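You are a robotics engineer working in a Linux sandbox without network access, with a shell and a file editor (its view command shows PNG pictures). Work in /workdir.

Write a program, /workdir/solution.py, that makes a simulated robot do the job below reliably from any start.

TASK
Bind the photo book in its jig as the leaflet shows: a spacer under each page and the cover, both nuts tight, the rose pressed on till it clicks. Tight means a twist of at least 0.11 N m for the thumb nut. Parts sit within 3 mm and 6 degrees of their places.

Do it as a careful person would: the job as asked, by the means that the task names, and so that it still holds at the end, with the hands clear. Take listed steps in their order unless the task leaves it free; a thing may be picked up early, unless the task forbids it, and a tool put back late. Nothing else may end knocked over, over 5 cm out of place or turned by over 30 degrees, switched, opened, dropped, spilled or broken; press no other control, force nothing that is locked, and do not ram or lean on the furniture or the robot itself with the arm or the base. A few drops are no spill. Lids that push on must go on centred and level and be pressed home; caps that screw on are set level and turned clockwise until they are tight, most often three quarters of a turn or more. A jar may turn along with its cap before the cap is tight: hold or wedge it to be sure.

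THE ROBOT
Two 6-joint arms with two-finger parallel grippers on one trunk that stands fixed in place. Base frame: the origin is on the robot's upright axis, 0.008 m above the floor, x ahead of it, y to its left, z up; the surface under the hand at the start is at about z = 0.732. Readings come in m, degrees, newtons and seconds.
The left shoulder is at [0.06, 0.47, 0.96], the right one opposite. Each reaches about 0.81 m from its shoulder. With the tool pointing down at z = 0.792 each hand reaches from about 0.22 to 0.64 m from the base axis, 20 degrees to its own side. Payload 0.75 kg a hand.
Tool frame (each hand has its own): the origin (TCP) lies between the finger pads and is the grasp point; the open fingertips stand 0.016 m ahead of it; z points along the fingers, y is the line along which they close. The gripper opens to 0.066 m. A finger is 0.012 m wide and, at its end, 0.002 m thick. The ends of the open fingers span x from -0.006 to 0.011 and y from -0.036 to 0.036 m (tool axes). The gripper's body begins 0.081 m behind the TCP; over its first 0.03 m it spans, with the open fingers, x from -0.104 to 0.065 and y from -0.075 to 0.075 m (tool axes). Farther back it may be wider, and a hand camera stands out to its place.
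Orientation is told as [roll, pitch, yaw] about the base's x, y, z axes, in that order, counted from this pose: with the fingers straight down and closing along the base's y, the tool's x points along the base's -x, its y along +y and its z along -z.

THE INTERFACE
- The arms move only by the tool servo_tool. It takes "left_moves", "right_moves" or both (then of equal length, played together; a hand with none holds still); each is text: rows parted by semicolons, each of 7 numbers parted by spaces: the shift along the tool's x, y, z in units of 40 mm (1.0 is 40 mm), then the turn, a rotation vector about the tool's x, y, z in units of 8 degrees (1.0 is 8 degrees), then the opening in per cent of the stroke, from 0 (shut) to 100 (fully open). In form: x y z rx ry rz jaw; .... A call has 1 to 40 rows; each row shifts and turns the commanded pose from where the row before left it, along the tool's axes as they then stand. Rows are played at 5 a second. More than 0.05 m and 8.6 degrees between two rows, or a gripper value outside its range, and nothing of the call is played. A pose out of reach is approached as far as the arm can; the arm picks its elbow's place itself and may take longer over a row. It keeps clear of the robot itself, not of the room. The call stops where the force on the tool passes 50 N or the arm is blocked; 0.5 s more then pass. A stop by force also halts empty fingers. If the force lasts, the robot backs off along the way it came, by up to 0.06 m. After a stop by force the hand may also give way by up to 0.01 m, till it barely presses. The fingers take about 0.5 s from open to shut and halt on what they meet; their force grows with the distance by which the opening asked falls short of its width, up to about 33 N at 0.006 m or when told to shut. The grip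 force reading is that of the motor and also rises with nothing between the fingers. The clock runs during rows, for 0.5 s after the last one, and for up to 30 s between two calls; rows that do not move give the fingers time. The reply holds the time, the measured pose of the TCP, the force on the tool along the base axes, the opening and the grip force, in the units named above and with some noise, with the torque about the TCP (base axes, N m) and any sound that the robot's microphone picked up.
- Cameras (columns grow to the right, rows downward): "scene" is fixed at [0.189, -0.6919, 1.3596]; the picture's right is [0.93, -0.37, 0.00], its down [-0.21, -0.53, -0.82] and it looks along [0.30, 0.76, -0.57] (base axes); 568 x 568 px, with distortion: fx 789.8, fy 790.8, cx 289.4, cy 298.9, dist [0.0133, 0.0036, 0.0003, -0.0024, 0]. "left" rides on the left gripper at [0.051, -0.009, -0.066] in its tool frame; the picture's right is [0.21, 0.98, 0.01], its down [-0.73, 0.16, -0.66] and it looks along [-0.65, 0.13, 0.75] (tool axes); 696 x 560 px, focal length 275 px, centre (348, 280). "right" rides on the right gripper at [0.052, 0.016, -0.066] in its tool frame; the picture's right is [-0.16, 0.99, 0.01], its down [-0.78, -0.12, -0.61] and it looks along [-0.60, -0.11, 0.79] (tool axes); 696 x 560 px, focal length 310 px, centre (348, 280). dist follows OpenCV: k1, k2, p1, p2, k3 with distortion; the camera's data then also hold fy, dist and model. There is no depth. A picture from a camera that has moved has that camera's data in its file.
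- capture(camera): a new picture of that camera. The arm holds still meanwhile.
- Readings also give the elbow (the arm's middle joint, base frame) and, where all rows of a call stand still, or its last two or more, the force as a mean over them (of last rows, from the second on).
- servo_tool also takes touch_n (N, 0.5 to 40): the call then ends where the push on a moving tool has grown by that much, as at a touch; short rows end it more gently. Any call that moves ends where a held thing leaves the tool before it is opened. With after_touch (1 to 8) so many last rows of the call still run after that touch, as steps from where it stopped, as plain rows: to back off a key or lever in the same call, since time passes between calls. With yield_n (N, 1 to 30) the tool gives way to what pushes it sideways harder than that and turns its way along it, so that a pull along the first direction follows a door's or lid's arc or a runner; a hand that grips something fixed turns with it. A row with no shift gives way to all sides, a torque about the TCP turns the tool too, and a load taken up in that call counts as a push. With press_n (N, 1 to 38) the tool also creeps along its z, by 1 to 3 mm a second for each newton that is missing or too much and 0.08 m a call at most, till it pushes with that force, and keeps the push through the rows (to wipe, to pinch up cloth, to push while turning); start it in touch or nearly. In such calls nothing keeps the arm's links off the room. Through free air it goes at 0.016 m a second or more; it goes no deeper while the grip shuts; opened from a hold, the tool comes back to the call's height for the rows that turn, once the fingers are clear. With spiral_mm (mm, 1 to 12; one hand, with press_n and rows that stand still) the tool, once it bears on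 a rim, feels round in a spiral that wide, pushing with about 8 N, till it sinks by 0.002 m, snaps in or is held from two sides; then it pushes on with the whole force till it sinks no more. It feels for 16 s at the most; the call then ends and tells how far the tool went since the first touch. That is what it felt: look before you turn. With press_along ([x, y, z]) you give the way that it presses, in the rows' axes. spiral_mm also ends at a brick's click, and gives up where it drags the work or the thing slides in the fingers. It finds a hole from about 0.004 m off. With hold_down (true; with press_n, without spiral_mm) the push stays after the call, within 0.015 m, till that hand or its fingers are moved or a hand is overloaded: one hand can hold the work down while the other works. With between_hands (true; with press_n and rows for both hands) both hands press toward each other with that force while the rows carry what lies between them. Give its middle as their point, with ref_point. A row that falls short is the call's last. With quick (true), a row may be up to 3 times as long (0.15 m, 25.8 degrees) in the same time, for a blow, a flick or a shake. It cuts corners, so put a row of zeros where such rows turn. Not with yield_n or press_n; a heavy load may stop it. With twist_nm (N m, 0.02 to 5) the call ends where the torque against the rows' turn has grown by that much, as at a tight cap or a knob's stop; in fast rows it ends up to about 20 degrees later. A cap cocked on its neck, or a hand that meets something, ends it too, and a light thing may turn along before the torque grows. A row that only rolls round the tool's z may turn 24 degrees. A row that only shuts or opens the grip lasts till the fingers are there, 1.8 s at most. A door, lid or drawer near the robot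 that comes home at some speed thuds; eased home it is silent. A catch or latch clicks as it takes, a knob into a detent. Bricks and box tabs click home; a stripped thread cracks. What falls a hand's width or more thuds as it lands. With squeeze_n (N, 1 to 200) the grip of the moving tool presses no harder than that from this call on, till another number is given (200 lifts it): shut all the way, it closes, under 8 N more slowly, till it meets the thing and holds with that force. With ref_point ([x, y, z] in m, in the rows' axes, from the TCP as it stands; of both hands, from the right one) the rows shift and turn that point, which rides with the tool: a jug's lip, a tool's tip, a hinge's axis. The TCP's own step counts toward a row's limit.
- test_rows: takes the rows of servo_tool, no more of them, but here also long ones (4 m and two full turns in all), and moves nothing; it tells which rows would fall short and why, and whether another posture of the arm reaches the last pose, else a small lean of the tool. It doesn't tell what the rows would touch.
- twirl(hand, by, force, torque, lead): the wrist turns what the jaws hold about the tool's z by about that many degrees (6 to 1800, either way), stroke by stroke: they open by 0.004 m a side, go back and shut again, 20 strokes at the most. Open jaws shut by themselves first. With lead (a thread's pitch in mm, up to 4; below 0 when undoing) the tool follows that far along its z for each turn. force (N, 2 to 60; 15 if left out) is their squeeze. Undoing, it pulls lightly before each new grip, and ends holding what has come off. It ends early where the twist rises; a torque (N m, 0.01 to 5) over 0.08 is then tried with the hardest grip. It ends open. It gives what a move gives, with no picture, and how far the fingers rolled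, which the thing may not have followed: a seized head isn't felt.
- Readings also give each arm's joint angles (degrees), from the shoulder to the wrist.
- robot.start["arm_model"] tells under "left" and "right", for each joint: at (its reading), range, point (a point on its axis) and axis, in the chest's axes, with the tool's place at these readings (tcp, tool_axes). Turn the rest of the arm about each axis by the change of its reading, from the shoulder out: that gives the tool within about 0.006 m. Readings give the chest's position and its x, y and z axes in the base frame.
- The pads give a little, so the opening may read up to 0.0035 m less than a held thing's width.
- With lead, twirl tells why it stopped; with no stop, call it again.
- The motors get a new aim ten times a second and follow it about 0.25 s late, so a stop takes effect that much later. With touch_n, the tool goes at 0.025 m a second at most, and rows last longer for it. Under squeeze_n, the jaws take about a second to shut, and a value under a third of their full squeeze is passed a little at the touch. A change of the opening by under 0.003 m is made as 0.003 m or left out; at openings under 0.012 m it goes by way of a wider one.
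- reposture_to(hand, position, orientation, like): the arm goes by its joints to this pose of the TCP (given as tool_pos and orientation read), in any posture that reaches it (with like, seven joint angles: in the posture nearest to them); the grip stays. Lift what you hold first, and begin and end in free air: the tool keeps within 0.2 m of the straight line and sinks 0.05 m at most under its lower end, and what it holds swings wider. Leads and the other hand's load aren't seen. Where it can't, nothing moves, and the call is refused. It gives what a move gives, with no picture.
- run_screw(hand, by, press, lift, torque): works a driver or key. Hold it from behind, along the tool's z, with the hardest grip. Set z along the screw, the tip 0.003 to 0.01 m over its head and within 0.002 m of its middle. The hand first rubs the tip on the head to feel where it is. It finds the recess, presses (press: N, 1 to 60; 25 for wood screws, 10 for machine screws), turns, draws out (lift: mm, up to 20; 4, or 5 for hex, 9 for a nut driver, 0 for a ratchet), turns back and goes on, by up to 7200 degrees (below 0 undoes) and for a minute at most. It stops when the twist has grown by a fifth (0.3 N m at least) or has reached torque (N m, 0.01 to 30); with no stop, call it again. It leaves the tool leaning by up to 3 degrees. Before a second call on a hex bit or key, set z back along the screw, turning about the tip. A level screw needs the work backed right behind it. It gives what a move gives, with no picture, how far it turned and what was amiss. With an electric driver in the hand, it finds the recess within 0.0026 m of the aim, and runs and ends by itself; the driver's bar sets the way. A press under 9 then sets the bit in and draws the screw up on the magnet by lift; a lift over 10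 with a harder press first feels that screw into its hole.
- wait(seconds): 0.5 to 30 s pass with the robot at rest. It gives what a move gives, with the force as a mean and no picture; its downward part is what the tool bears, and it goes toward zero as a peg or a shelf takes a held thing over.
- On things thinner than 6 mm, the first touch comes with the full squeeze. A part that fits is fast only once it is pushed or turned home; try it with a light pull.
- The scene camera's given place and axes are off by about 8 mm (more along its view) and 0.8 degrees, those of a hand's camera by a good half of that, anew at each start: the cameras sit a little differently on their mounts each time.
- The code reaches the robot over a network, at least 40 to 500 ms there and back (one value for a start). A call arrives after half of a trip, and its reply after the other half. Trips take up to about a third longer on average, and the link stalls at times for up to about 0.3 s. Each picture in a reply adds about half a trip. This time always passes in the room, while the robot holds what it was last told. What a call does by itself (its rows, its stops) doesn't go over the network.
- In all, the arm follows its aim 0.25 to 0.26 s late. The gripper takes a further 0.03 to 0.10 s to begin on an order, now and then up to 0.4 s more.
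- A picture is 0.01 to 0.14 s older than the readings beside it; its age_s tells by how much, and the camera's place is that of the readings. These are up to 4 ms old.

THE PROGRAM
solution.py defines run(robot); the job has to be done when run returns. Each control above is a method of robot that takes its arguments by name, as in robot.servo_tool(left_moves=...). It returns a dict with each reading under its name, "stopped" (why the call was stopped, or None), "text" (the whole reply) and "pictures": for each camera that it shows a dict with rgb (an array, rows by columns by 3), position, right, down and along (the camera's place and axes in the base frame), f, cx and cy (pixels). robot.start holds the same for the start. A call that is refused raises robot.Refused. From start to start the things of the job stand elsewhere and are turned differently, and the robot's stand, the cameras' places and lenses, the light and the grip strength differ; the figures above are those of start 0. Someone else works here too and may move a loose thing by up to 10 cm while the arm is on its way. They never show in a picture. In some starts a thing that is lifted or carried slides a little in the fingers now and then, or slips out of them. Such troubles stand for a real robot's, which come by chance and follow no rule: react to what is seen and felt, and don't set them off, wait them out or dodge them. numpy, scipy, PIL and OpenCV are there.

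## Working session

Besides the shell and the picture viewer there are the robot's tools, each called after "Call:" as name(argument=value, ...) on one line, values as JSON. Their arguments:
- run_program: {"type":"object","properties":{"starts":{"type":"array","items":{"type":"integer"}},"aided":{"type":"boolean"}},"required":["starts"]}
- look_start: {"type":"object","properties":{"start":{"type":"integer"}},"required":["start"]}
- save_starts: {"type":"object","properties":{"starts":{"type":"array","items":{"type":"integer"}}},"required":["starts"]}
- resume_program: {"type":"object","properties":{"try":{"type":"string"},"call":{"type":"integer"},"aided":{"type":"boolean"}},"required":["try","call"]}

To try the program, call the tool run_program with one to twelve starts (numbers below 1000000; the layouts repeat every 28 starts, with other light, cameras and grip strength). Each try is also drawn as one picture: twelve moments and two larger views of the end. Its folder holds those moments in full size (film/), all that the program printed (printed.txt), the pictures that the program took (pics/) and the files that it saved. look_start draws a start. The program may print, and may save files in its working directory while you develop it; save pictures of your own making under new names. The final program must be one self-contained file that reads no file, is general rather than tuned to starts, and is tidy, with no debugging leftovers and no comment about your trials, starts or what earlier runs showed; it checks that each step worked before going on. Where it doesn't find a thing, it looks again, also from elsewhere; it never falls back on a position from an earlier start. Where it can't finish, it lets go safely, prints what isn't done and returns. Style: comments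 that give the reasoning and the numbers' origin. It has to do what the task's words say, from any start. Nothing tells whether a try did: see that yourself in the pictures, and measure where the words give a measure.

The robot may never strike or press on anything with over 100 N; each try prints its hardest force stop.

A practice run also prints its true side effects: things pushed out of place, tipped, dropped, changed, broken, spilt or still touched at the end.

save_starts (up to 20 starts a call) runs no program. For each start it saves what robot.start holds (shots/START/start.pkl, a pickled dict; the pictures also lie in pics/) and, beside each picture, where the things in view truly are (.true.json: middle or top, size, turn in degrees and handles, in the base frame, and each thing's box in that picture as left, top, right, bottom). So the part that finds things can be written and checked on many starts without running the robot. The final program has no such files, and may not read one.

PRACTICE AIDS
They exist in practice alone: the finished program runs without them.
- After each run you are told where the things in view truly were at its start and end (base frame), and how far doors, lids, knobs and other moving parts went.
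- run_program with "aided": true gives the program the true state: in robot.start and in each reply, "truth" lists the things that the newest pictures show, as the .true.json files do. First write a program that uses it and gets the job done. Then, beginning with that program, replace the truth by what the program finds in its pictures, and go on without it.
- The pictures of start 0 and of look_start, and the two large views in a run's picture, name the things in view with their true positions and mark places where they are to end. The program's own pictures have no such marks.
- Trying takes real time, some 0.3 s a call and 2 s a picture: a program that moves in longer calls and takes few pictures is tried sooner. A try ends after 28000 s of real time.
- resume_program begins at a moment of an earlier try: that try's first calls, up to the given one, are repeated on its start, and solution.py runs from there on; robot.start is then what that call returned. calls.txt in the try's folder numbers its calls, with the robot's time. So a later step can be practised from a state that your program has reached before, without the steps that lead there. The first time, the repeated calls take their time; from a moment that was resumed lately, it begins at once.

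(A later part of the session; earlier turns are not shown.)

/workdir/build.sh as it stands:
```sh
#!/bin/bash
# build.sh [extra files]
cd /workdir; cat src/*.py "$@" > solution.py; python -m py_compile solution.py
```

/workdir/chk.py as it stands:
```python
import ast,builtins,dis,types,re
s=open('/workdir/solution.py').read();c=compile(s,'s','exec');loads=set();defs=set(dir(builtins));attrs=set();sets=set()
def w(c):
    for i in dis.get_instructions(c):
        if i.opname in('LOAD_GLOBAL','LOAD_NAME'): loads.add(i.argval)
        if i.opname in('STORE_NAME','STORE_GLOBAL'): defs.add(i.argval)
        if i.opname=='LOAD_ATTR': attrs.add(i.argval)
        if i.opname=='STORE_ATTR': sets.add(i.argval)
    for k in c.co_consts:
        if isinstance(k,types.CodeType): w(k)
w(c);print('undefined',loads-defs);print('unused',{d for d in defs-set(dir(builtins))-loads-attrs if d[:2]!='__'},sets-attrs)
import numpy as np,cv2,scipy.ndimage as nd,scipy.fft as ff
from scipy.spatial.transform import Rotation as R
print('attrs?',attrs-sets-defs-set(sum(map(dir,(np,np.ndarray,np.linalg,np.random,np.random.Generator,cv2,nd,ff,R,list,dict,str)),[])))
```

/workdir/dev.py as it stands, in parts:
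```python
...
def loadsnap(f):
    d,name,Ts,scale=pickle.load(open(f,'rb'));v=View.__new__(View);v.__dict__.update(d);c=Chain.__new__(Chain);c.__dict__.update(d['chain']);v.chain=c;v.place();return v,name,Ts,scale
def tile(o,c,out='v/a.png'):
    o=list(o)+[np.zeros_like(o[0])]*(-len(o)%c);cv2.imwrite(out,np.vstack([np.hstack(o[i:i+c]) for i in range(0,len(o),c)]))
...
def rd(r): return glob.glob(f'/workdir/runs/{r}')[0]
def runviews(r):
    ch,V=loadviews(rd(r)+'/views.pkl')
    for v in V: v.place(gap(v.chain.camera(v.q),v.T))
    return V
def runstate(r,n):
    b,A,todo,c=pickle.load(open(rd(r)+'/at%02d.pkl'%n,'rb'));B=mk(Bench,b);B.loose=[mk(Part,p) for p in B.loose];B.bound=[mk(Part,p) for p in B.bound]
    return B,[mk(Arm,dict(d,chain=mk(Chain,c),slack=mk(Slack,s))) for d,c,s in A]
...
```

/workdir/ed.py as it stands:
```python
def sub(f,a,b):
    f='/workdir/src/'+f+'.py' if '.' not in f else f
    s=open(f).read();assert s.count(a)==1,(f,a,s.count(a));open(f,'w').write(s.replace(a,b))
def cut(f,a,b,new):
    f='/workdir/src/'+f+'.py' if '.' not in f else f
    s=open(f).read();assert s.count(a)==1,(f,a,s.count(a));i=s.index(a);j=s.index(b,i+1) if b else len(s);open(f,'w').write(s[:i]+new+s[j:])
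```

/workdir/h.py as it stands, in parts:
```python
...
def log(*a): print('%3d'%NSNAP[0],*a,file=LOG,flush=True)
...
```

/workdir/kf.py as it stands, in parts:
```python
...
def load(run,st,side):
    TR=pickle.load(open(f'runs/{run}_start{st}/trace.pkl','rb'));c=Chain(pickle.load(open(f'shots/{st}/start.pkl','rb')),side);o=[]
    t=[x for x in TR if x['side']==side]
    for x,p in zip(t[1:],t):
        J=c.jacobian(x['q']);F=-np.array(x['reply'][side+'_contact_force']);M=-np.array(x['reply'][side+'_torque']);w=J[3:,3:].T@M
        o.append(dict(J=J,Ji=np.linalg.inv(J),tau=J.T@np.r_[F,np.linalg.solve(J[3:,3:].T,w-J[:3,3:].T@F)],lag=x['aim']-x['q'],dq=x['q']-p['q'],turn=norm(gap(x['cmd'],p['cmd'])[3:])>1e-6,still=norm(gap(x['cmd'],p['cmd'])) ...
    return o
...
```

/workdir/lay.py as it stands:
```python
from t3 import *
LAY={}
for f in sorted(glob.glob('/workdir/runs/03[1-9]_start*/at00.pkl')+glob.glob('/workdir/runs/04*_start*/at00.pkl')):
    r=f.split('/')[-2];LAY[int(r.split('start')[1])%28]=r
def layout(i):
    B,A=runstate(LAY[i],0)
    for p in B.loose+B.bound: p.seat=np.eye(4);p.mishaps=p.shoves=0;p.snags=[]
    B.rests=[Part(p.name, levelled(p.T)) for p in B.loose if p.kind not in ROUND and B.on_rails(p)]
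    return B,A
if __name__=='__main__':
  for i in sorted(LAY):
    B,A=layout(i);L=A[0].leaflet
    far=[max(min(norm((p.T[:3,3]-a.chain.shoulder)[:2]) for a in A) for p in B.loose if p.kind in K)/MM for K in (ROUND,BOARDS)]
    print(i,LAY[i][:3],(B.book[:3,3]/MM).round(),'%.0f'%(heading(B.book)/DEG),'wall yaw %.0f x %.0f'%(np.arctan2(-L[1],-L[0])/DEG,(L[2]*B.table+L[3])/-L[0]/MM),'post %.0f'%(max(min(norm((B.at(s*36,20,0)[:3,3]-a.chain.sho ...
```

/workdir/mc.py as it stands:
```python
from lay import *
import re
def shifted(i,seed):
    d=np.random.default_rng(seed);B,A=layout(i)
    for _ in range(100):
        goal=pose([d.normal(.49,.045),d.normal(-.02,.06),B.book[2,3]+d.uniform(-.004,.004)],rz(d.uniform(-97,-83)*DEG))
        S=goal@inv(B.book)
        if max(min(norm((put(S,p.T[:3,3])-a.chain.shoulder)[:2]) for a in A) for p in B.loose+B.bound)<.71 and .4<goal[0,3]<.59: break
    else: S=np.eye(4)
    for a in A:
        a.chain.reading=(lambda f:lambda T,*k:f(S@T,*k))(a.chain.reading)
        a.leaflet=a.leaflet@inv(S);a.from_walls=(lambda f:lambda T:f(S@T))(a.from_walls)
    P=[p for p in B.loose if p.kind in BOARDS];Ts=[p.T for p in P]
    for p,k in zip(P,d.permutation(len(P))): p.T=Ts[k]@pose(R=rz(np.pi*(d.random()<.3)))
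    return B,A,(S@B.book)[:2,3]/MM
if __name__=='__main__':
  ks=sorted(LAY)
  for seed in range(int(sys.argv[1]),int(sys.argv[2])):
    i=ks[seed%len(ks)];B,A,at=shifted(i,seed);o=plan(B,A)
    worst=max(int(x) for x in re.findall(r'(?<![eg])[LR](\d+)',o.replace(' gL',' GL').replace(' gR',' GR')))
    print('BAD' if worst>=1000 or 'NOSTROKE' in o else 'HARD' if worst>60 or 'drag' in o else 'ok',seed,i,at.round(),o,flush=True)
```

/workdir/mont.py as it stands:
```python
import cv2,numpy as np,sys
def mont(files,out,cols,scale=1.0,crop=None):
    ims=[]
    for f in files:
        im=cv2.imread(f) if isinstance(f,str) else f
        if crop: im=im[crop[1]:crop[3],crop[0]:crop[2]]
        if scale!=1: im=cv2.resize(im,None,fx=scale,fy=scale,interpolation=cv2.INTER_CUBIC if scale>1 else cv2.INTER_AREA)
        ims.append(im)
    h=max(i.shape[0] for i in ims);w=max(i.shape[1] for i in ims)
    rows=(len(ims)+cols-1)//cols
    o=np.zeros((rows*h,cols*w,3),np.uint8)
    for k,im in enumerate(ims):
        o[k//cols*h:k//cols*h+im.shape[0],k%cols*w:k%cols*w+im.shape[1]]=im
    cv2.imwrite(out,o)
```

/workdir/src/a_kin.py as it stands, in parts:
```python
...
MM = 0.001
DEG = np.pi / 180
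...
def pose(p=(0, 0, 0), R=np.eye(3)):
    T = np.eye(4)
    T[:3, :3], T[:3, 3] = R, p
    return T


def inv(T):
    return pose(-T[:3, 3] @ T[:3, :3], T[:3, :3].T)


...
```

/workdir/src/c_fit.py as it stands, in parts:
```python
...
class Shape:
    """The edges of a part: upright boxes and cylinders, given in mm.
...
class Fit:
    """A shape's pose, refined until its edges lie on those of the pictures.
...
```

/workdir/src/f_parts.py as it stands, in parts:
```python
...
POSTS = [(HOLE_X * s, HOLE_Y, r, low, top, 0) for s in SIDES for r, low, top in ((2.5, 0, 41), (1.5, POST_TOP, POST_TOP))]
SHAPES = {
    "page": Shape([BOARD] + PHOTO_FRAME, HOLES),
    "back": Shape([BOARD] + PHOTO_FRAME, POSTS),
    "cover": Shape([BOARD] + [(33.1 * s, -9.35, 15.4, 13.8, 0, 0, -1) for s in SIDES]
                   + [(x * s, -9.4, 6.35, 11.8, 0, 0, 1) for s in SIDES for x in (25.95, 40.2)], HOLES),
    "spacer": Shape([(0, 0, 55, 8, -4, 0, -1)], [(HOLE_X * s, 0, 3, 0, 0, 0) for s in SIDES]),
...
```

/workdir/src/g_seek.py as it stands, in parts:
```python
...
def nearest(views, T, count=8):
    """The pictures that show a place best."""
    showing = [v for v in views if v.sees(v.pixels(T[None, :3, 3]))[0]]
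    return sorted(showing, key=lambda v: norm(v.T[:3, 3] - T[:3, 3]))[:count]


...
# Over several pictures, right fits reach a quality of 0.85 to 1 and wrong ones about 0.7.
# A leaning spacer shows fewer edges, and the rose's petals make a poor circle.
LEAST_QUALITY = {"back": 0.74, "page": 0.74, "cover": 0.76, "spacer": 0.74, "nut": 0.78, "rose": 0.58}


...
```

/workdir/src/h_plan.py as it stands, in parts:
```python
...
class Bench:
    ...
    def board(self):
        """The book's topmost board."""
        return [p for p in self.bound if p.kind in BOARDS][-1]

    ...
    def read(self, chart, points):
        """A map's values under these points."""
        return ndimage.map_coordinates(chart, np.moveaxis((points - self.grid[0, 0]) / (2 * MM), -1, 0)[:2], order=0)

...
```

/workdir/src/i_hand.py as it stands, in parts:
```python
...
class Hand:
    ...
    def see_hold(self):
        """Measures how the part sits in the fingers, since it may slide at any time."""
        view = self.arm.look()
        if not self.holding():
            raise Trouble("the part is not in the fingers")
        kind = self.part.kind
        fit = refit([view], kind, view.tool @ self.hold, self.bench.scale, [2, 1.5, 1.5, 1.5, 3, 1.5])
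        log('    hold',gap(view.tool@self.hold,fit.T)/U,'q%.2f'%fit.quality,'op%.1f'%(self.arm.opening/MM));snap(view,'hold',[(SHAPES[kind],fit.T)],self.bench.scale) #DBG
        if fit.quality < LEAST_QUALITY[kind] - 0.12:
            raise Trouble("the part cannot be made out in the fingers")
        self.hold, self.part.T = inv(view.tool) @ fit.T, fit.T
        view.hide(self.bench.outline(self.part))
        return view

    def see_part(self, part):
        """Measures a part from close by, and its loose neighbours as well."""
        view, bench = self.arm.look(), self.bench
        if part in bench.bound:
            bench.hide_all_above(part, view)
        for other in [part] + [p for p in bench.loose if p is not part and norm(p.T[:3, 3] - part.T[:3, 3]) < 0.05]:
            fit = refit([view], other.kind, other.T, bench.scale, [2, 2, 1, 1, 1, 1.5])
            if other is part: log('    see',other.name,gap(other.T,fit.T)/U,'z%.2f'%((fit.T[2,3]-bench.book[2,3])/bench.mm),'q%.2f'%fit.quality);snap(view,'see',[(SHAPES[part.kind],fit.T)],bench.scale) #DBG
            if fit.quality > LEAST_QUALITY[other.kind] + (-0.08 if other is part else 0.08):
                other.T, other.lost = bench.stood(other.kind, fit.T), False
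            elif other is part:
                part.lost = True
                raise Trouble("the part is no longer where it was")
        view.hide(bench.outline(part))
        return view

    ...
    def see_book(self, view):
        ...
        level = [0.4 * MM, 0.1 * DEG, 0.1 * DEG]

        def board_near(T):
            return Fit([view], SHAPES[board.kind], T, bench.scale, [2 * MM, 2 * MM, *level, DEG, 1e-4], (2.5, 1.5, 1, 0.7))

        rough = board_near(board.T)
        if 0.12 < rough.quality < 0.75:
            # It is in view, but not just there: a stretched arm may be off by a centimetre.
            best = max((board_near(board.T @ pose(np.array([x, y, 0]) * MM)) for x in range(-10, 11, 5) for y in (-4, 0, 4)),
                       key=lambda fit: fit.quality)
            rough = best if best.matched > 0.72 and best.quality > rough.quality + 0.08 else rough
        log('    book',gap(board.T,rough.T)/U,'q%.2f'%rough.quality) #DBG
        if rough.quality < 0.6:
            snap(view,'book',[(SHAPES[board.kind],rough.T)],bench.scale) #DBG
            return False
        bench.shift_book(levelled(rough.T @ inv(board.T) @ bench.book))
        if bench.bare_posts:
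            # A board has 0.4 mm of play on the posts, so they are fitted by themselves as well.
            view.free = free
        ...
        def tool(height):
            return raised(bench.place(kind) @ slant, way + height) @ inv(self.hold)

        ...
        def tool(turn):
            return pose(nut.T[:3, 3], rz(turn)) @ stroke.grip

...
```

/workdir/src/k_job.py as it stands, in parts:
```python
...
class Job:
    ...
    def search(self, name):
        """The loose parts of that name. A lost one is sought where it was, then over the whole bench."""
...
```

View /workdir/v/a.png

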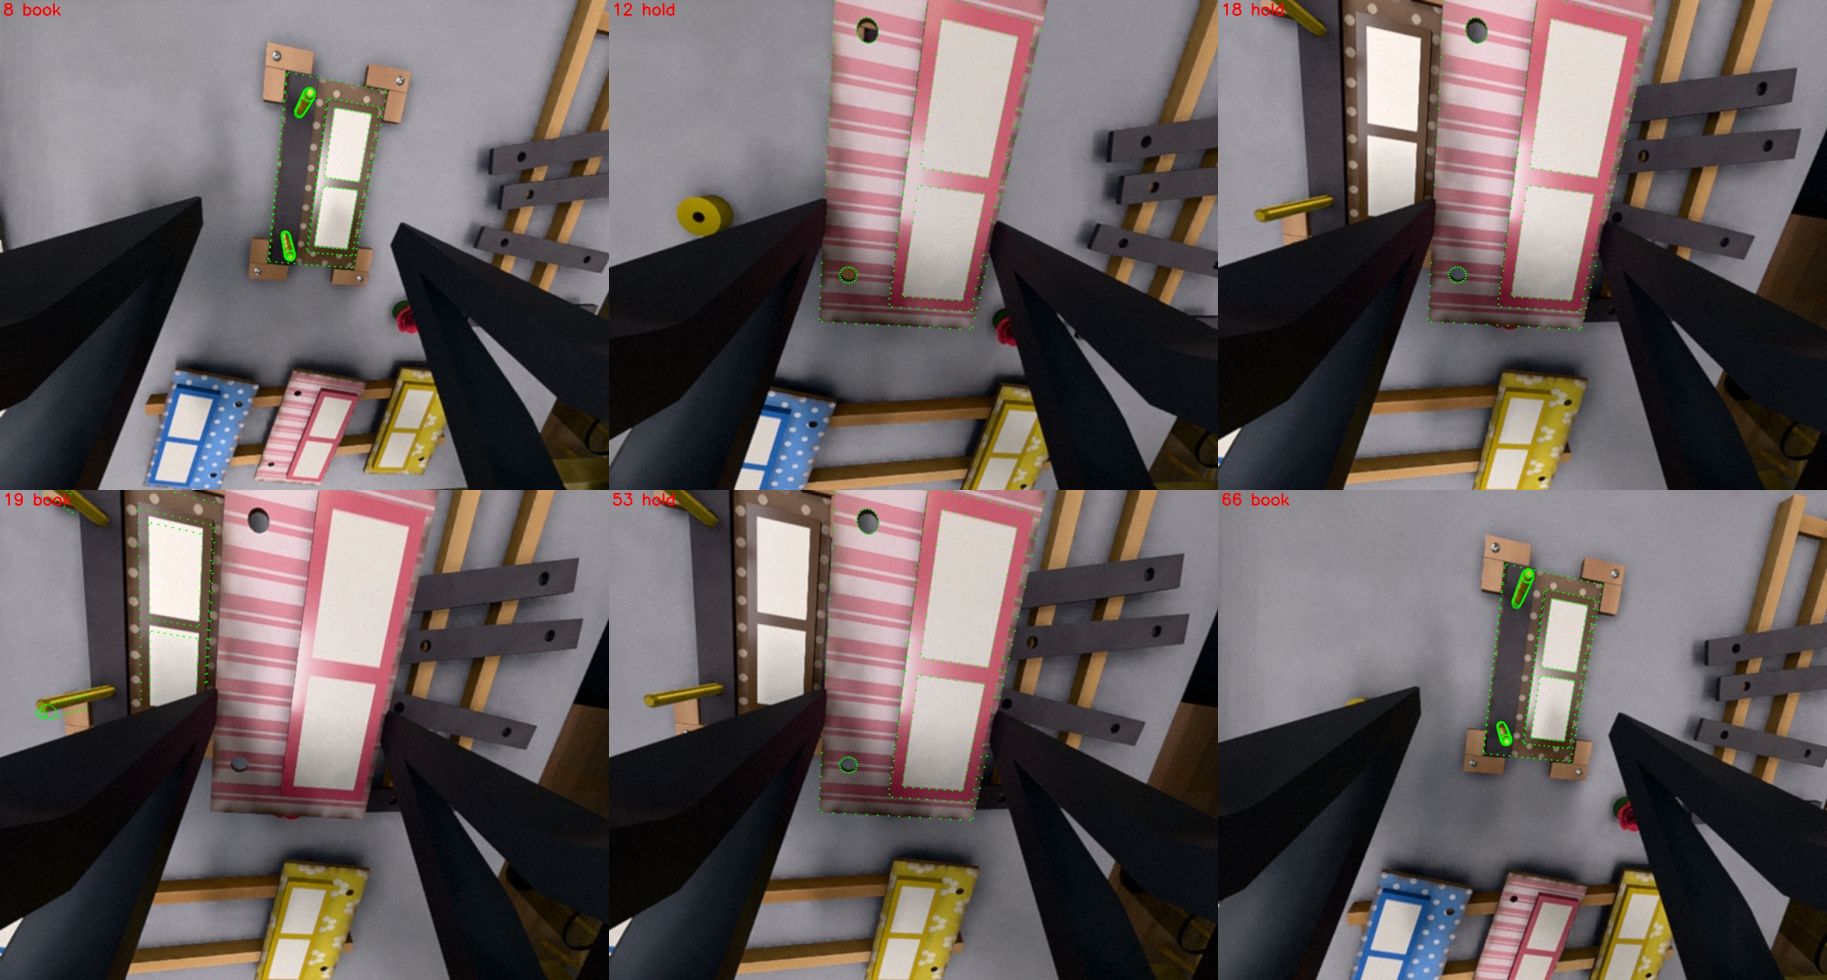

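```bash
cd /workdir && cat > t.py <<'E'
import glob,re,numpy as np
H=np.zeros((10,11),int)
for f in glob.glob('runs/03[34]*/log.txt'):
    L=open(f).read().split('\n')
    for i,l in enumerate(L):
        if re.search(r' book \[',l):
            q=float(re.search(r'q([\d.]+)',l)[1]);p=10
            if ' posts ' in L[i+1]: p=min(9,int(float(re.search(r'q([\d.]+)',L[i+1])[1])*10))
            H[min(9,int(q*10)),p]+=1
print(H)
E
python t.py; cat o1 | cut -d' ' -f1 | sort | uniq -c; grep -v '^ok' o1 | cut -c1-250; awk '/SAVED at11/,0' runs/034_start44/log.txt | grep -v ' in \[\|bow' | tr -s ' ' | cut -c1-150 | sed -n '1,12p;42,62p'
```

```text
[[  0   0   0   0   0   0   0   0   0   0 438]
 [  0   0   0   0   0   0   0   0   0   0  28]
 [  0   0   0   0   0   0   0   0   0   0   4]
 [  0   0   0   0   0   0   0   0   0   0   2]
 [  0   0   0   0   0   0   0   0   0   0   6]
 [  0   0   0   0   0   0   0   0   0   0  23]
 [ 32   0   0   0   1   0   1   5   3   0   0]
 [ 55   0   0   0   1   0   0   7   7   0  10]
 [148   0   2   0   0   2  15  36  68  15  60]
 [276   4   5   3   5   6  43 212 142 111 364]]
      3 ok
280 SAVED at11 call 1252 t 1842.0
280 nut left cost 17.6 [611.45 46.8 751.62] tilt 30 u -5 t 1402.9
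280 book [-0.29 -1.28 0.32 -0.04 0.01 -0.52] q0.98
280 posts [-0.14 0.34 0.13] q0.92 0.94
281 see nut [-1.66 -6.73 0.61 2.22 0.23 3.17] z9.48 q0.96
282 see nut [-0.31 -1.99 0.64 -0.05 0.11 -0. ] z9.52 q0.96
283 TROUBLE mount the left arm stopped short: stopped in row 6 (left hand): the force on the tool passed its limit at 50 N (the readings are from afte
283 nut left cost 22.9 [609.48 38.08 751.62] tilt 40 u -4 t 1866.9
283 book [-0.3 0.36 0.22 -0.02 -0. 0.07] q0.97
283 posts [-0.02 -0.07 -0.01] q0.93 0.94
284 see nut [ 1. 6.93 5.12 1.78 0.24 -1.46] z13.83 q0.92
285 see nut [ 0.56 1.5 -1.02 -0.23 -0.13 0. ] z12.80 q0.96
299 tighten left tilt 20 span 100 t 1942.9
299 see nut [ 1.51 -6.11 -1.65 -0.09 -1.29 13.42] z49.44 q0.92
300 see nut [-1.53 -2.42 1.07 -0.37 -0.11 -0. ] z50.53 q0.97
301 book [-0.93 -7.36 -0.01 -0.13 -0.03 -0.71] q0.87
301 TROUBLE tighten the left arm stopped short: stopped in row 6 (left hand): the force on the tool passed its limit at 50 N (the readings are from af
305 inspect [ 0.89 7.93 -0.04 -1.43 0.17 0.73] q0.90 seat [-1.04 0.26 -0.03 -1.43 0.17 0.53]
305 tighten left tilt 20 span 50 t 1967.0
305 see nut [ 0.66 8.55 -0.13 -0.82 -2.72 -1.58] z50.40 q0.95
306 see nut [-0.46 0.2 0.35 -0.36 -0.4 -0. ] z50.76 q0.96
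307 book [ 0.03 1.26 0.32 -0.08 0.01 0.11] q0.94
307 home 1 [-0.13 -0.06 -1.41 0.04 0.28 -0.06]
307 stroke [ 0 1 -3] lv-1.4 lo [-0.7 -0. -0.4 -0.4 -0.8] hi [ 0.1 0.4 0. -0.1 -0.2] op17.4 proud 3.7
307 see nut [ 0. -0.89 -0.53 -0.44 -0.3 -0. ] z50.22 q0.95
308 book [ 0.04 0.37 -0.1 -0.08 0.02 0.01] q0.93
308 home 2 [ 0.55 -0. 0.99 -0.06 0.11 -0.06]
308 stroke [ 9 5 0 3 -1] lv1.0 lo [ 0.3 -1.8 -0.3 -0.3 -0.4] hi [ 0.6 0.2 0. -0.1 0.1] op17.4 proud 3.2
308 see nut [-0.26 -0.55 -0.13 -0.33 -0.5 -0. ] z50.08 q0.97
309 book [-0.27 -0.17 -0.1 -0.08 0.02 -0.04] q0.94
309 nohome [ 0.24 -0.29 1.99 0.08 0.47 0.07]
309 stroke [ 2 1 -2] lv2.0 lo [ 0.7 -1.2 -0.3 -0.2 -0.3] hi [ 1.1 0.6 0.1 -0.1 0.2] op17.4 proud 3.0
309 see nut [ 0.41 0.25 0.03 -0.39 -0.33 -0. ] z50.11 q0.98
```

```bash
cd /workdir && ls runs/034_start44/film; cat > t.py <<'E'
from dev import *
r='034_start44'
B,A=runstate(r,11);a=A[1]
T=pickle.load(open(rd(r)+'/trace.pkl','rb'))
for e in T:
    R=e['reply']
    if e['side']=='left' and (1842<R['t']<1895 or 1940<R['t']<1970):
        P=a.chain.tool(e['q']);print(R['t'],e['n'],(P[:3,3]/MM).round(),(e['q']/DEG).round(),((e['aim']-e['q'])/DEG)[:4].round(1),R['left_contact_force'],R['left_elbow'],(R['stopped'] or '')[:10])
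E
python t.py
```

```text
00_0s.png
01_57s.png
02_143s.png
03_232s.png
04_364s.png
05_573s.png
06_926s.png
07_1138s.png
08_1409s.png
09_1735s.png
10_2132s.png
11_2566s.png
1854.2 27 [539.  69. 830.] [ -31.   55.   50.  -33.   59. -111.] [-0.1  0.3 -0.1 -0.6] [-7.3, 4.8, 2.8] [0.2991, 0.324, 1.0829] 
1858.5 17 [606.  51. 820.] [ -36.   63.   36.  -10.   48. -170.] [-0.1  0.1 -0.  -0.4] [-24.7, 16.8, 2.2] [0.3001, 0.2981, 1.0422] 
1861.5 11 [609.  42. 790.] [ -36.   68.   33.  -10.   45. -171.] [-0.2  0.   1.2 -0.4] [-8.1, 6.9, 5.3] [0.302, 0.293, 1.0189] 
1862.6 2 [607.  39. 781.] [ -36.   68.   35.  -10.   42. -170.] [-0.2  0.7  1.4 -0.5] [-6.1, 4.0, 8.7] [0.302, 0.2922, 1.019] 
1864.4 7 [608.  39. 790.] [ -36.   68.   34.  -10.   44. -171.] [ 0.  0. -0.  0.] [-4.0, 3.4, 0.4] [0.302, 0.2922, 1.019] stopped in
1866.9 9 [608.  37. 815.] [ -36.   66.   32.  -10.   47. -172.] [ 0.  -1.7  0.9 -0.2] [28.5, -20.5, -4.6] [0.2999, 0.293, 1.028] 
1871.7 21 [537.  68. 831.] [-28.  57.  50. -47.  61. -95.] [ 0.3  0.5 -0.1 -0.2] [-21.4, 10.7, 3.0] [0.31, 0.335, 1.0737] 
1875.0 12 [604.  47. 815.] [ -31.   62.   43.  -37.   42. -129.] [-0.2  0.7 -0.7  0.5] [-17.7, 9.7, 4.3] [0.3118, 0.3201, 1.0479] 
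1877.8 10 [606.  53. 786.] [ -30.   64.   44.  -39.   39. -125.] [0.2 0.6 0.  0.2] [-8.1, 4.4, 5.1] [0.316, 0.3199, 1.0359] 
1878.9 2 [606.  56. 769.] [ -30.   66.   44.  -40.   38. -124.] [ 0.1  0.2  0.7 -0.6] [-13.7, 7.4, 6.2] [0.3191, 0.3212, 1.0272] 
1879.9 2 [609.  55. 772.] [ -30.   66.   43.  -39.   39. -124.] [ 0.2  0.1  0.5 -0.1] [-23.0, 12.0, 5.6] [0.3192, 0.321, 1.0251] 
1880.9 2 [608.  56. 771.] [ -30.   66.   43.  -39.   39. -125.] [ 0.1 -0.4  0.2 -0. ] [-10.7, 5.0, 0.0] [0.3192, 0.321, 1.0251] 
1881.9 2 [605.  52. 760.] [ -30.   67.   44.  -41.   37. -122.] [ 0.   0.4  0.8 -0.3] [0.7, 0.3, 3.6] [0.3191, 0.319, 1.0221] 
1882.9 2 [608.  57. 759.] [ -30.   68.   43.  -41.   38. -123.] [ 0.1  0.3 -0.1  0.1] [-22.1, 11.0, 5.2] [0.3201, 0.3209, 1.019] 
1883.9 1 [610.  57. 759.] [ -30.   68.   43.  -41.   38. -123.] [ 0.1  0.3 -0.1  0.3] [0.6, -0.5, 3.3] [0.3211, 0.3211, 1.0188] 
1887.1 13 [610.  58. 811.] [ -30.   62.   44.  -38.   41. -127.] [-0.  -1.4 -0.4 -0.1] [10.8, -5.9, -8.6] [0.3139, 0.3249, 1.0491] 
1890.3 12 [538.  72. 816.] [-28.  59.  49. -46.  62. -96.] [ 0.1 -0.9 -1.1  0.2] [-3.4, 0.9, -6.4] [0.3142, 0.335, 1.0631] 
1892.1 6 [539.  72. 811.] [-28.  60.  48. -46.  62. -96.] [ 0.1  0.8 -0.8  0.1] [-20.8, 10.7, 3.2] [0.3149, 0.3339, 1.0609] 
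1893.3 2 [540.  71. 805.] [-28.  60.  49. -46.  60. -94.] [ 0.2  0.8 -0.1  0.1] [5.6, -2.8, 3.2] [0.3159, 0.3342, 1.0578] 
1894.3 2 [540.  71. 806.] [-28.  60.  48. -46.  61. -95.] [ 0.3  0.7 -0.9  0.4] [-22.5, 11.1, 2.9] [0.3159, 0.334, 1.0559] 
1940.5 14 [511.  30. 836.] [ -41.   50.   58.  -17.   47. -151.] [-0.2  0.8 -1.1  0.1] [-14.1, 13.1, 1.6] [0.263, 0.2958, 1.1088] 
1942.9 8 [469.  -9. 836.] [ -45.   51.   54.  -21.   51. -139.] [-0.   1.  -1.2 -0.6] [-12.0, 12.3, 2.1] [0.2529, 0.279, 1.1012] 
1948.9 21 [539.  61. 820.] [-45.  63.  34.  13.  70. -61.] [ 0.2 -1.8  1.3 -0. ] [20.5, -20.7, -3.6] [0.2679, 0.2621, 1.0429] 
1951.3 8 [541.  56. 800.] [-45.  66.  31.  13.  68. -61.] [-0.1  0.  -0.5 -0.2] [13.6, -13.9, 0.4] [0.2702, 0.2591, 1.0279] 
1952.5 2 [539.  45. 808.] [-46.  67.  27.  13.  70. -61.] [-0.1  2.2 -2.7 -0.2] [-14.8, 15.7, 3.8] [0.268, 0.2541, 1.0201] 
1954.6 6 [541.  41. 826.] [-46.  68.  23.  13.  73. -61.] [0. 0. 0. 0.] [-2.6, 3.2, 0.2] [0.268, 0.2541, 1.0201] stopped in
1958.0 14 [480.  85. 834.] [-33.  56.  47. -30.  78. -81.] [ 0.2 -0.8 -0.3 -0.1] [9.8, -7.4, -5.1] [0.2949, 0.315, 1.0798] 
1961.1 12 [497. 101. 835.] [ -32.   43.   71.  -30.   51. -112.] [-0.2 -0.9 -0.   0.4] [12.8, -9.0, -5.0] [0.2699, 0.3369, 1.138] 
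1964.7 14 [523.  24. 835.] [ -40.   53.   51.  -17.   50. -152.] [-0.   0.8 -0.8 -0.3] [-8.0, 7.4, 1.9] [0.2709, 0.292, 1.0921] 
1967.0 8 [478.  -6. 833.] [ -44.   53.   51.  -22.   53. -138.] [-0.1  0.4 -0.6  0.1] [-14.2, 13.2, -0.3] [0.26, 0.28, 1.0921] 
```

View /workdir/runs/034_start44/film.png

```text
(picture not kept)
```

```bash
cd /workdir && cat > t.py <<'E'
from dev import *
import re
def board_of(r,n):
    L=open(rd(r)+'/log.txt').read().split('\n');k=0
    for l in L:
        if 'SAVED' in l and int(l.split()[0])<=n: k=int(l.split()[2][2:])
    return runstate(r,k)[0]
for f in sorted(glob.glob('runs/03[34]*/log.txt')):
  r=f.split('/')[1]
  for l in open(f):
    if re.search(r' book \[',l) and .3<float(re.search(r'q([\d.]+)',l)[1])<.6:
        n=int(l.split()[0]);v,name,Ts,scale=loadsnap(rd(r)+'/s%03d.pkl'%n);d=pickle.load(open(rd(r)+'/s%03d.pkl'%n,'rb'))[0];v.free=d['free']
        B=board_of(r,n);k=B.board.kind
        level = [0.4 * MM, 0.1 * DEG, 0.1 * DEG]
        F=[Fit([v], SHAPES[k], Ts[0]@pose(np.array([x,y,0])*MM), scale, [2 * MM, 2 * MM, *level, DEG, 1e-4], (2.5, 1.5, 1, 0.7)) for x in (0,-3,3,-6,6,-9,9) for y in (0,-4,4)]
        b=max(F,key=lambda f:f.quality)
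        print(r,n,k,'q%.2f m%.2f s%.2f'%(F[0].quality,F[0].matched,F[0].seen),'best q%.2f m%.2f'%(b.quality,b.matched),((inv(Ts[0])@b.T)[:2,3]/MM).round(1))
E
python t.py
```

```text
033_start1 26 page q0.41 m0.87 s0.14 best q0.41 m0.87 [-0. -0.]
033_start1 28 page q0.55 m0.92 s0.18 best q0.55 m0.92 [-0.  -0.1]
033_start16 41 page q0.52 m0.86 s0.18 best q0.52 m0.86 [-0.  0.]
033_start16 45 page q0.58 m0.88 s0.20 best q0.58 m0.88 [ 0. -0.]
033_start16 108 page q0.58 m0.58 s0.76 best q0.84 m0.84 [ 5.3 -0. ]
033_start16 167 page q0.58 m0.58 s0.76 best q0.84 m0.84 [ 4.3 -0. ]
033_start16 176 page q0.50 m0.61 s0.24 best q0.68 m0.79 [ 4.2 -0. ]
033_start16 178 page q0.55 m0.64 s0.26 best q0.78 m0.85 [4.2 0.1]
033_start16 186 page q0.58 m0.79 s0.22 best q0.58 m0.79 [0. 0.]
033_start28 44 page q0.55 m0.75 s0.22 best q0.55 m0.75 [ 0. -0.]
033_start30 41 page q0.59 m0.95 s0.18 best q0.59 m0.95 [ 0. -0.]
033_start36 5 back q0.55 m0.97 s0.17 best q0.55 m0.97 [-0. -0.]
033_start36 68 page q0.59 m0.78 s0.22 best q0.59 m0.78 [-0.  0.]
033_start40 5 back q0.56 m0.90 s0.19 best q0.56 m0.90 [-0.  0.]
033_start40 205 cover q0.57 m0.98 s0.17 best q0.57 m0.98 [0. 0.]
033_start40 207 cover q0.49 m0.96 s0.15 best q0.49 m0.96 [0. 0.]
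033_start40 214 cover q0.58 m0.98 s0.18 best q0.58 m0.98 [0. 0.]
033_start40 216 cover q0.48 m0.95 s0.15 best q0.48 m0.95 [0. 0.]
033_start41 116 page q0.87 m0.87 s0.51 best q0.87 m0.87 [-0.  -0.8]
033_start41 117 page q0.85 m0.85 s0.51 best q0.85 m0.85 [-0.  -1.4]
033_start60 2 back q0.40 m0.40 s0.93 best q0.49 m0.49 [-3.8 -0.2]
033_start60 90 page q0.72 m0.78 s0.28 best q0.72 m0.78 [0.3 0.5]
034_start18 19 back q0.56 m0.56 s0.42 best q0.83 m0.83 [2.4 0.1]
034_start18 42 back q0.59 m0.59 s0.52 best q0.87 m0.87 [2.3 0.2]
034_start18 54 back q0.57 m0.57 s0.44 best q0.87 m0.87 [2.3 0.1]
034_start18 161 page q0.37 m0.76 s0.15 best q0.37 m0.76 [ 0. -0.]
034_start22 41 page q0.54 m0.94 s0.17 best q0.54 m0.94 [-0. -0.]
034_start27 165 cover q0.57 m0.93 s0.18 best q0.58 m0.94 [ 0. -0.]
034_start27 167 cover q0.56 m0.91 s0.18 best q0.56 m0.91 [-0. -0.]
034_start44 84 page q0.55 m0.94 s0.17 best q0.55 m0.94 [ 0. -0.]
```

```bash
cd /workdir && cat > t.py <<'E'
from ed import *
sub('i_hand',"""            best = max((board_near(board.T @ pose(np.array([x, y, 0]) * MM)) for x in range(-10, 11, 5) for y in (-4, 0, 4)),
                       key=lambda fit: fit.quality)
""","""            shifts = np.array(list(product(range(-10, 11, 2), range(-6, 7, 3), [0]))) * MM
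            best = max((board_near(board.T @ pose(shift)) for shift in shifts), key=lambda fit: fit.quality)
""")
E
python t.py; grep -B3 -A3 'no longer' runs/034_start27/log.txt runs/034_start44/log.txt | cut -d/ -f3- | tr -s ' ' | cut -c1-130; cat > t.py <<'E'
from dev import *
tile([cv2.resize(cv2.imread(f'runs/034_start{r}/s{n:03d}.jpg'),None,fx=.6,fy=.6) for r,n in ((27,6),(27,168),(44,0))],3)
E
python t.py
```

```text
log.txt- 6 posts [0. 0. 0.] q0.00 0.01
log.txt- 6 lower [ 0.58 0.89 0.79 -0.68 -0.81 0.12]
log.txt- 6 see spacer [ 0.12 -0.9 0.58 0.11 -0.03 0.06] z6.01 q0.66
log.txt: 7 TROUBLE mount the part is no longer where it was
log.txt- 7 bow [ -60. -103.92 0. ] 0.0
log.txt- 7 bow [ -70. -121.24 0. ] 0.0
log.txt- 11 inspect [ 0.41 0.48 0.02 0.06 -0.56 -0.08] q0.75 seat [ 0.19 0.28 0.49 0.06 -0.56 -0.15]
--
log.txt-166 hold [ 0.07 -0.19 0.18 1.82 0.09 4.3 ] q0.80 op16.0
log.txt-167 book [-0.34 -0.49 0.01 0. -0. 0.04] q0.56
log.txt-168 see nut [-0.09 -0.22 -0.46 -0.07 0.22 0.01] z53.80 q0.68
log.txt:169 TROUBLE mount the part is no longer where it was
log.txt-169 bow [ -60. -103.92 0. ] 0.0
log.txt-169 bow [-50. -86.6 0. ] 0.0
log.txt-169 bow [ -60. -103.92 0. ] 0.0
--
log.txt- 0 leaflet (0, 1, 2, 3) 0.143 0.029 0.19
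log.txt- 0 nut left cost 29.1 STOP [587.88 4.3 751.62] tilt 40 u -6 t 121.5
log.txt- 0 see nut [ 15.77 -5.05 -8.54 3.1 5.17 -21.67] z0.34 q0.07
log.txt: 1 TROUBLE clear_ground the part is no longer where it was
log.txt- 5 SAVED at00 call 59 t 156.3
log.txt- 5 spacer left cost 0.9 [364.13 107.26 751.98] tilt 25 u 26 t 156.3
log.txt- 5 book [-0.06 -0.62 0.28 -0.06 -0.05 -0.62] q0.95
```

View /workdir/v/a.png

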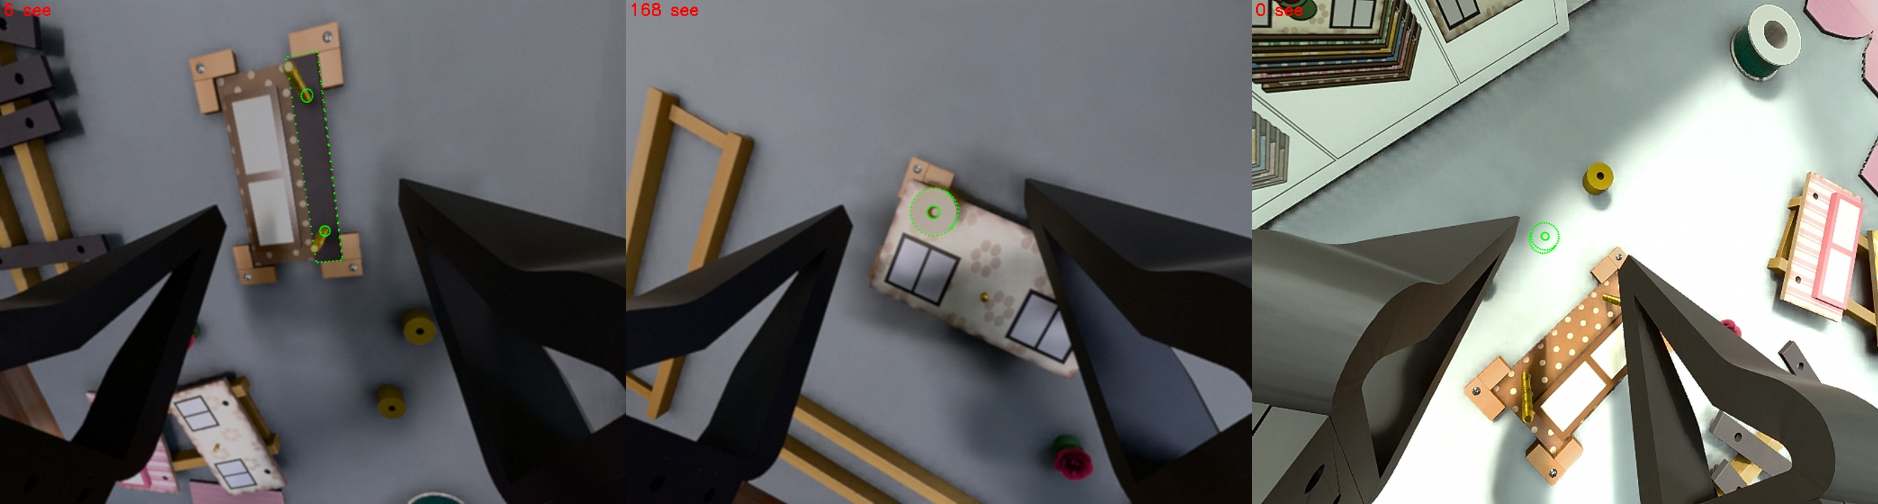

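```bash
cd /workdir && cat > t.py <<'E'
import glob,re,numpy as np,collections
H=collections.defaultdict(list)
for f in glob.glob('runs/03[234]*/log.txt'):
    cur=None
    for l in open(f):
        w=l.split()
        if ' cost ' in l and w[1] in('spacer','nut','rose','cover','pink','blue','yellow','green'): cur=w[1]
        m=re.search(r' q([\d.]+)',l)
        if not m: continue
        k=lambda n:'page' if n in('pink','blue','yellow','green') else n
        if w[1]=='see': H['see',k(w[2])].append(float(m[1]))
        if w[1]=='hold': H['hold',k(cur)].append(float(m[1]))
        if w[1]=='inspect': H['insp',k(cur)].append(float(m[1]))
b=[0,.3,.4,.5,.55,.6,.65,.7,.75,.8,.85,.9,1.01];print(b)
for k in sorted(H,key=str): print(k,np.histogram(H[k],b)[0])
E
python t.py; cat o1 | cut -d' ' -f1 | sort | uniq -c; grep -v '^ok' o1 | cut -c1-250
```

```text
[0, 0.3, 0.4, 0.5, 0.55, 0.6, 0.65, 0.7, 0.75, 0.8, 0.85, 0.9, 1.01]
('hold', 'cover') [  0   0   0   0   0   0   0   0   0   0   0 133]
('hold', 'nut') [  0   0   0   0   0   0   0   4  14  22  25 154]
('hold', 'page') [  0   0   0   0   0   0   0   0   2  12 136 379]
('hold', 'rose') [ 7  0  0  0  0  0  0  0  0  1  0 87]
('hold', 'spacer') [  1   0   0   0   0   0   0   0   5  16 139 602]
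('insp', 'cover') [0 0 0 0 0 0 0 0 0 0 1 0]
('insp', 'nut') [ 0  0  0  0  0  0  0  0  0  5  8 61]
('insp', 'page') [ 0  0  0  0  0  0  0  0  1  2  3 12]
('insp', 'rose') [ 0  0  0  0  0  0  0  0  0  1  2 20]
('insp', 'spacer') [0 0 5 4 1 0 0 2 2 1 0 5]
('insp', None) [0 0 0 0 0 0 0 0 4 3 0 0]
('see', 'back') [0 0 0 0 0 0 0 0 0 0 0 8]
('see', 'cover') [  0   1   0   1   0   0   0   0   2   3  21 104]
('see', 'nut') [   3    0    2    1    0    0    1    0    2    8   67 1104]
('see', 'page') [  1   2   0   0   0   0   0   2  15  30  86 320]
('see', 'rose') [  0   0   0   0   0   0   0   0   0   2   7 124]
('see', 'spacer') [  1   1   0   0   1   0   2   4   2  15  43 445]
     15 
      1 AttributeError:
      1 HARD
      1 Traceback
     12 ok
HARD 3 3 [470. -33.]  sR0 pR0 sR0 bL0 sL2 y(65)dragL38 t10 [-11.6    3.08  -0.  ]L29 sL2 gR0 s(1021)shoveR27 t0 R0 cL0 nR0/335 nR3/85 rL4
Traceback (most recent call last):
  File "/workdir/mc.py", line 19, in <module>
    i=ks[seed%len(ks)];B,A,at=shifted(i,seed);o=plan(B,A)
                                                ~~~~^^^^^
  File "/workdir/t3.py", line 6, in plan
    c=Move(F,A,p,F.place(p.kind),dice).cost
      ~~~~^^^^^^^^^^^^^^^^^^^^^^^^^^^^
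  File "/workdir/src/h_plan.py", line 311, in __init__
    by_slant = np.array([costs(goal @ slant, True) + roll for slant, roll in zip(slants, rolls)])
                         ~~~~~^^^^^^^^^^^^^^^^^^^^
  File "/workdir/src/h_plan.py", line 305, in costs
    table[:, usable] += room_cost(bench.clearance(part, T @ G[usable], at_goal or whole_book))
                                  ~~~~~~~~~~~~~~~^^^^^^^^^^^^^^^^^^^^^^^^^^^^^^^^^^^^^^^^^^^^
  File "/workdir/src/h_plan.py", line 255, in clearance
    things.append((JIG, self.seat))
                        ^^^^^^^^^
AttributeError: 'Bench' object has no attribute 'seat'
```

```bash
cd /workdir && sed -i 's/^    B.rests=/    B.seat=B.book;B.rests=/' lay.py; (OMP_NUM_THREADS=1 nohup python mc.py 13 117 > o1 2>&1 &) ; cat > t.py <<'E'
from dev import *
for f in sorted(glob.glob('runs/03[234]*/at00.pkl')):
    r=f.split('/')[1];V=runviews(r);B,A=runstate(r,0)
    def q(k,T): return Fit(nearest(V,T),SHAPES[k],T,B.scale,[5 * MM] * 3 + [6 * DEG] * 3 + [1e-4], (2, 1.5, 1, 0.7)).quality
    print(r[:3],r[9:],'back %.2f posts %.2f'%(q('page',B.book),Fit(nearest(V, B.book), Shape([], POSTS), B.book, B.scale, [1e-4] * 7, (1,)).quality),' '.join('%s %.2f'%(k[0],min([q(k,p.T) for p in B.loose if p.kind==k] or [0])) for k in B.COUNTS),len(B.loose),end=' | ' if int(r[9:])%2 else '\n')
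E
OMP_NUM_THREADS=1 python t.py
```

```text
032 10 back 0.90 posts 0.87 p 0.91 c 0.95 s 0.94 n 0.96 r 0.76 13
032 13 back 0.87 posts 0.87 p 0.84 c 0.97 s 0.75 n 0.94 r 0.79 13 | 032 16 back 0.86 posts 0.82 p 0.85 c 0.93 s 0.88 n 0.01 r 0.80 13
032 3 back 0.89 posts 0.87 p 0.91 c 0.95 s 0.91 n 0.97 r 0.84 13 | 032 32 back 0.92 posts 0.91 p 0.93 c 0.96 s 0.97 n 0.98 r 0.89 13
032 33 back 0.91 posts 0.88 p 0.92 c 0.96 s 0.95 n 0.97 r 0.86 13 | 032 39 back 0.91 posts 0.90 p 0.84 c 0.95 s 0.83 n 0.95 r 0.79 13 | 032 43 back 0.92 posts 0.91 p 0.89 c 0.96 s 0.95 n 0.98 r 0.84 13 | 032 45 back 0.94 posts 0.92 p 0.96 c 0.98 s 0.97 n 0.96 r 0.85 13 | 032 6 back 0.85 posts 0.88 p 0.87 c 0.96 s 0.90 n 0.93 r 0.78 13
032 9 back 0.90 posts 0.87 p 0.88 c 0.95 s 0.94 n 0.96 r 0.77 13 | 033 1 back 0.85 posts 0.79 p 0.86 c 0.93 s 0.89 n 0.94 r 0.65 13 | 033 10 back 0.90 posts 0.88 p 0.89 c 0.96 s 0.94 n 0.97 r 0.77 13
033 13 back 0.88 posts 0.87 p 0.87 c 0.97 s 0.81 n 0.94 r 0.76 13 | 033 16 back 0.86 posts 0.82 p 0.86 c 0.91 s 0.89 n 0.01 r 0.76 13
033 28 back 0.87 posts 0.83 p 0.90 c 0.95 s 0.91 n 0.94 r 0.82 13
033 30 back 0.87 posts 0.87 p 0.87 c 0.96 s 0.89 n 0.95 r 0.71 13
033 36 back 0.89 posts 0.87 p 0.88 c 0.96 s 0.91 n 0.95 r 0.67 13
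033 38 back 0.88 posts 0.89 p 0.89 c 0.97 s 0.93 n 0.96 r 0.71 13
033 40 back 0.90 posts 0.91 p 0.92 c 0.95 s 0.93 n 0.98 r 0.77 13
033 41 back 0.84 posts 0.75 p 0.84 c 0.93 s 0.86 n 0.90 r 0.72 12 | 033 43 back 0.91 posts 0.89 p 0.89 c 0.95 s 0.95 n 0.98 r 0.80 13 | 033 60 back 0.93 posts 0.93 p 0.95 c 0.98 s 0.96 n 0.99 r 0.83 13
034 18 back 0.86 posts 0.81 p 0.81 c 0.87 s 0.88 n 0.90 r 0.76 13
034 19 back 0.91 posts 0.86 p 0.91 c 0.95 s 0.94 n 0.98 r 0.73 13 | 034 20 back 0.90 posts 0.89 p 0.92 c 0.93 s 0.94 n 0.97 r 0.83 13
034 21 back 0.94 posts 0.93 p 0.94 c 0.97 s 0.96 n 0.98 r 0.87 13 | 034 22 back 0.89 posts 0.86 p 0.85 c 0.95 s 0.93 n 0.97 r 0.86 13
034 23 back 0.85 posts 0.83 p 0.80 c 0.94 s 0.90 n 0.89 r 0.71 13 | 034 25 back 0.89 posts 0.86 p 0.91 c 0.95 s 0.92 n 0.97 r 0.76 13 | 034 26 back 0.86 posts 0.87 p 0.91 c 0.96 s 0.89 n 0.96 r 0.84 13
034 27 back 0.89 posts 0.82 p 0.87 c 0.94 s 0.91 n 0.92 r 0.81 13 | 034 30 back 0.87 posts 0.86 p 0.87 c 0.95 s 0.89 n 0.96 r 0.80 13
034 44 back 0.91 posts 0.82 p 0.89 c 0.98 s 0.93 n 0.11 r 0.79 13
```

```bash
cd /workdir && cat > t.py <<'E'
from ed import *
sub('g_seek','''LEAST_QUALITY = {"back": 0.74, "page": 0.74, "cover": 0.76, "spacer": 0.74, "nut": 0.78, "rose": 0.58}
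''','''LEAST_QUALITY = {"back": 0.68, "page": 0.74, "cover": 0.76, "spacer": 0.74, "nut": 0.78, "rose": 0.58}
GLARE = 0.13                            # what glare or the hand's shadow may take off that in a single picture
''')
sub('g_seek',"# A leaning spacer shows fewer edges, and the rose's petals make a poor circle.","# The back board is dim, a leaning spacer shows fewer edges, and the rose's petals make a poor circle.")
sub('i_hand',"LEAST_QUALITY[kind] - 0.12:","LEAST_QUALITY[kind] - GLARE:")
sub('i_hand',"(-0.08 if other is part else 0.08)","(-GLARE if other is part else 0.08)")
E
python t.py; ./build.sh h.py; python chk.py | head -2
```

```text
undefined set()
unused {'restore', 'truth', 'extra', 'run'} {'angle'}
```

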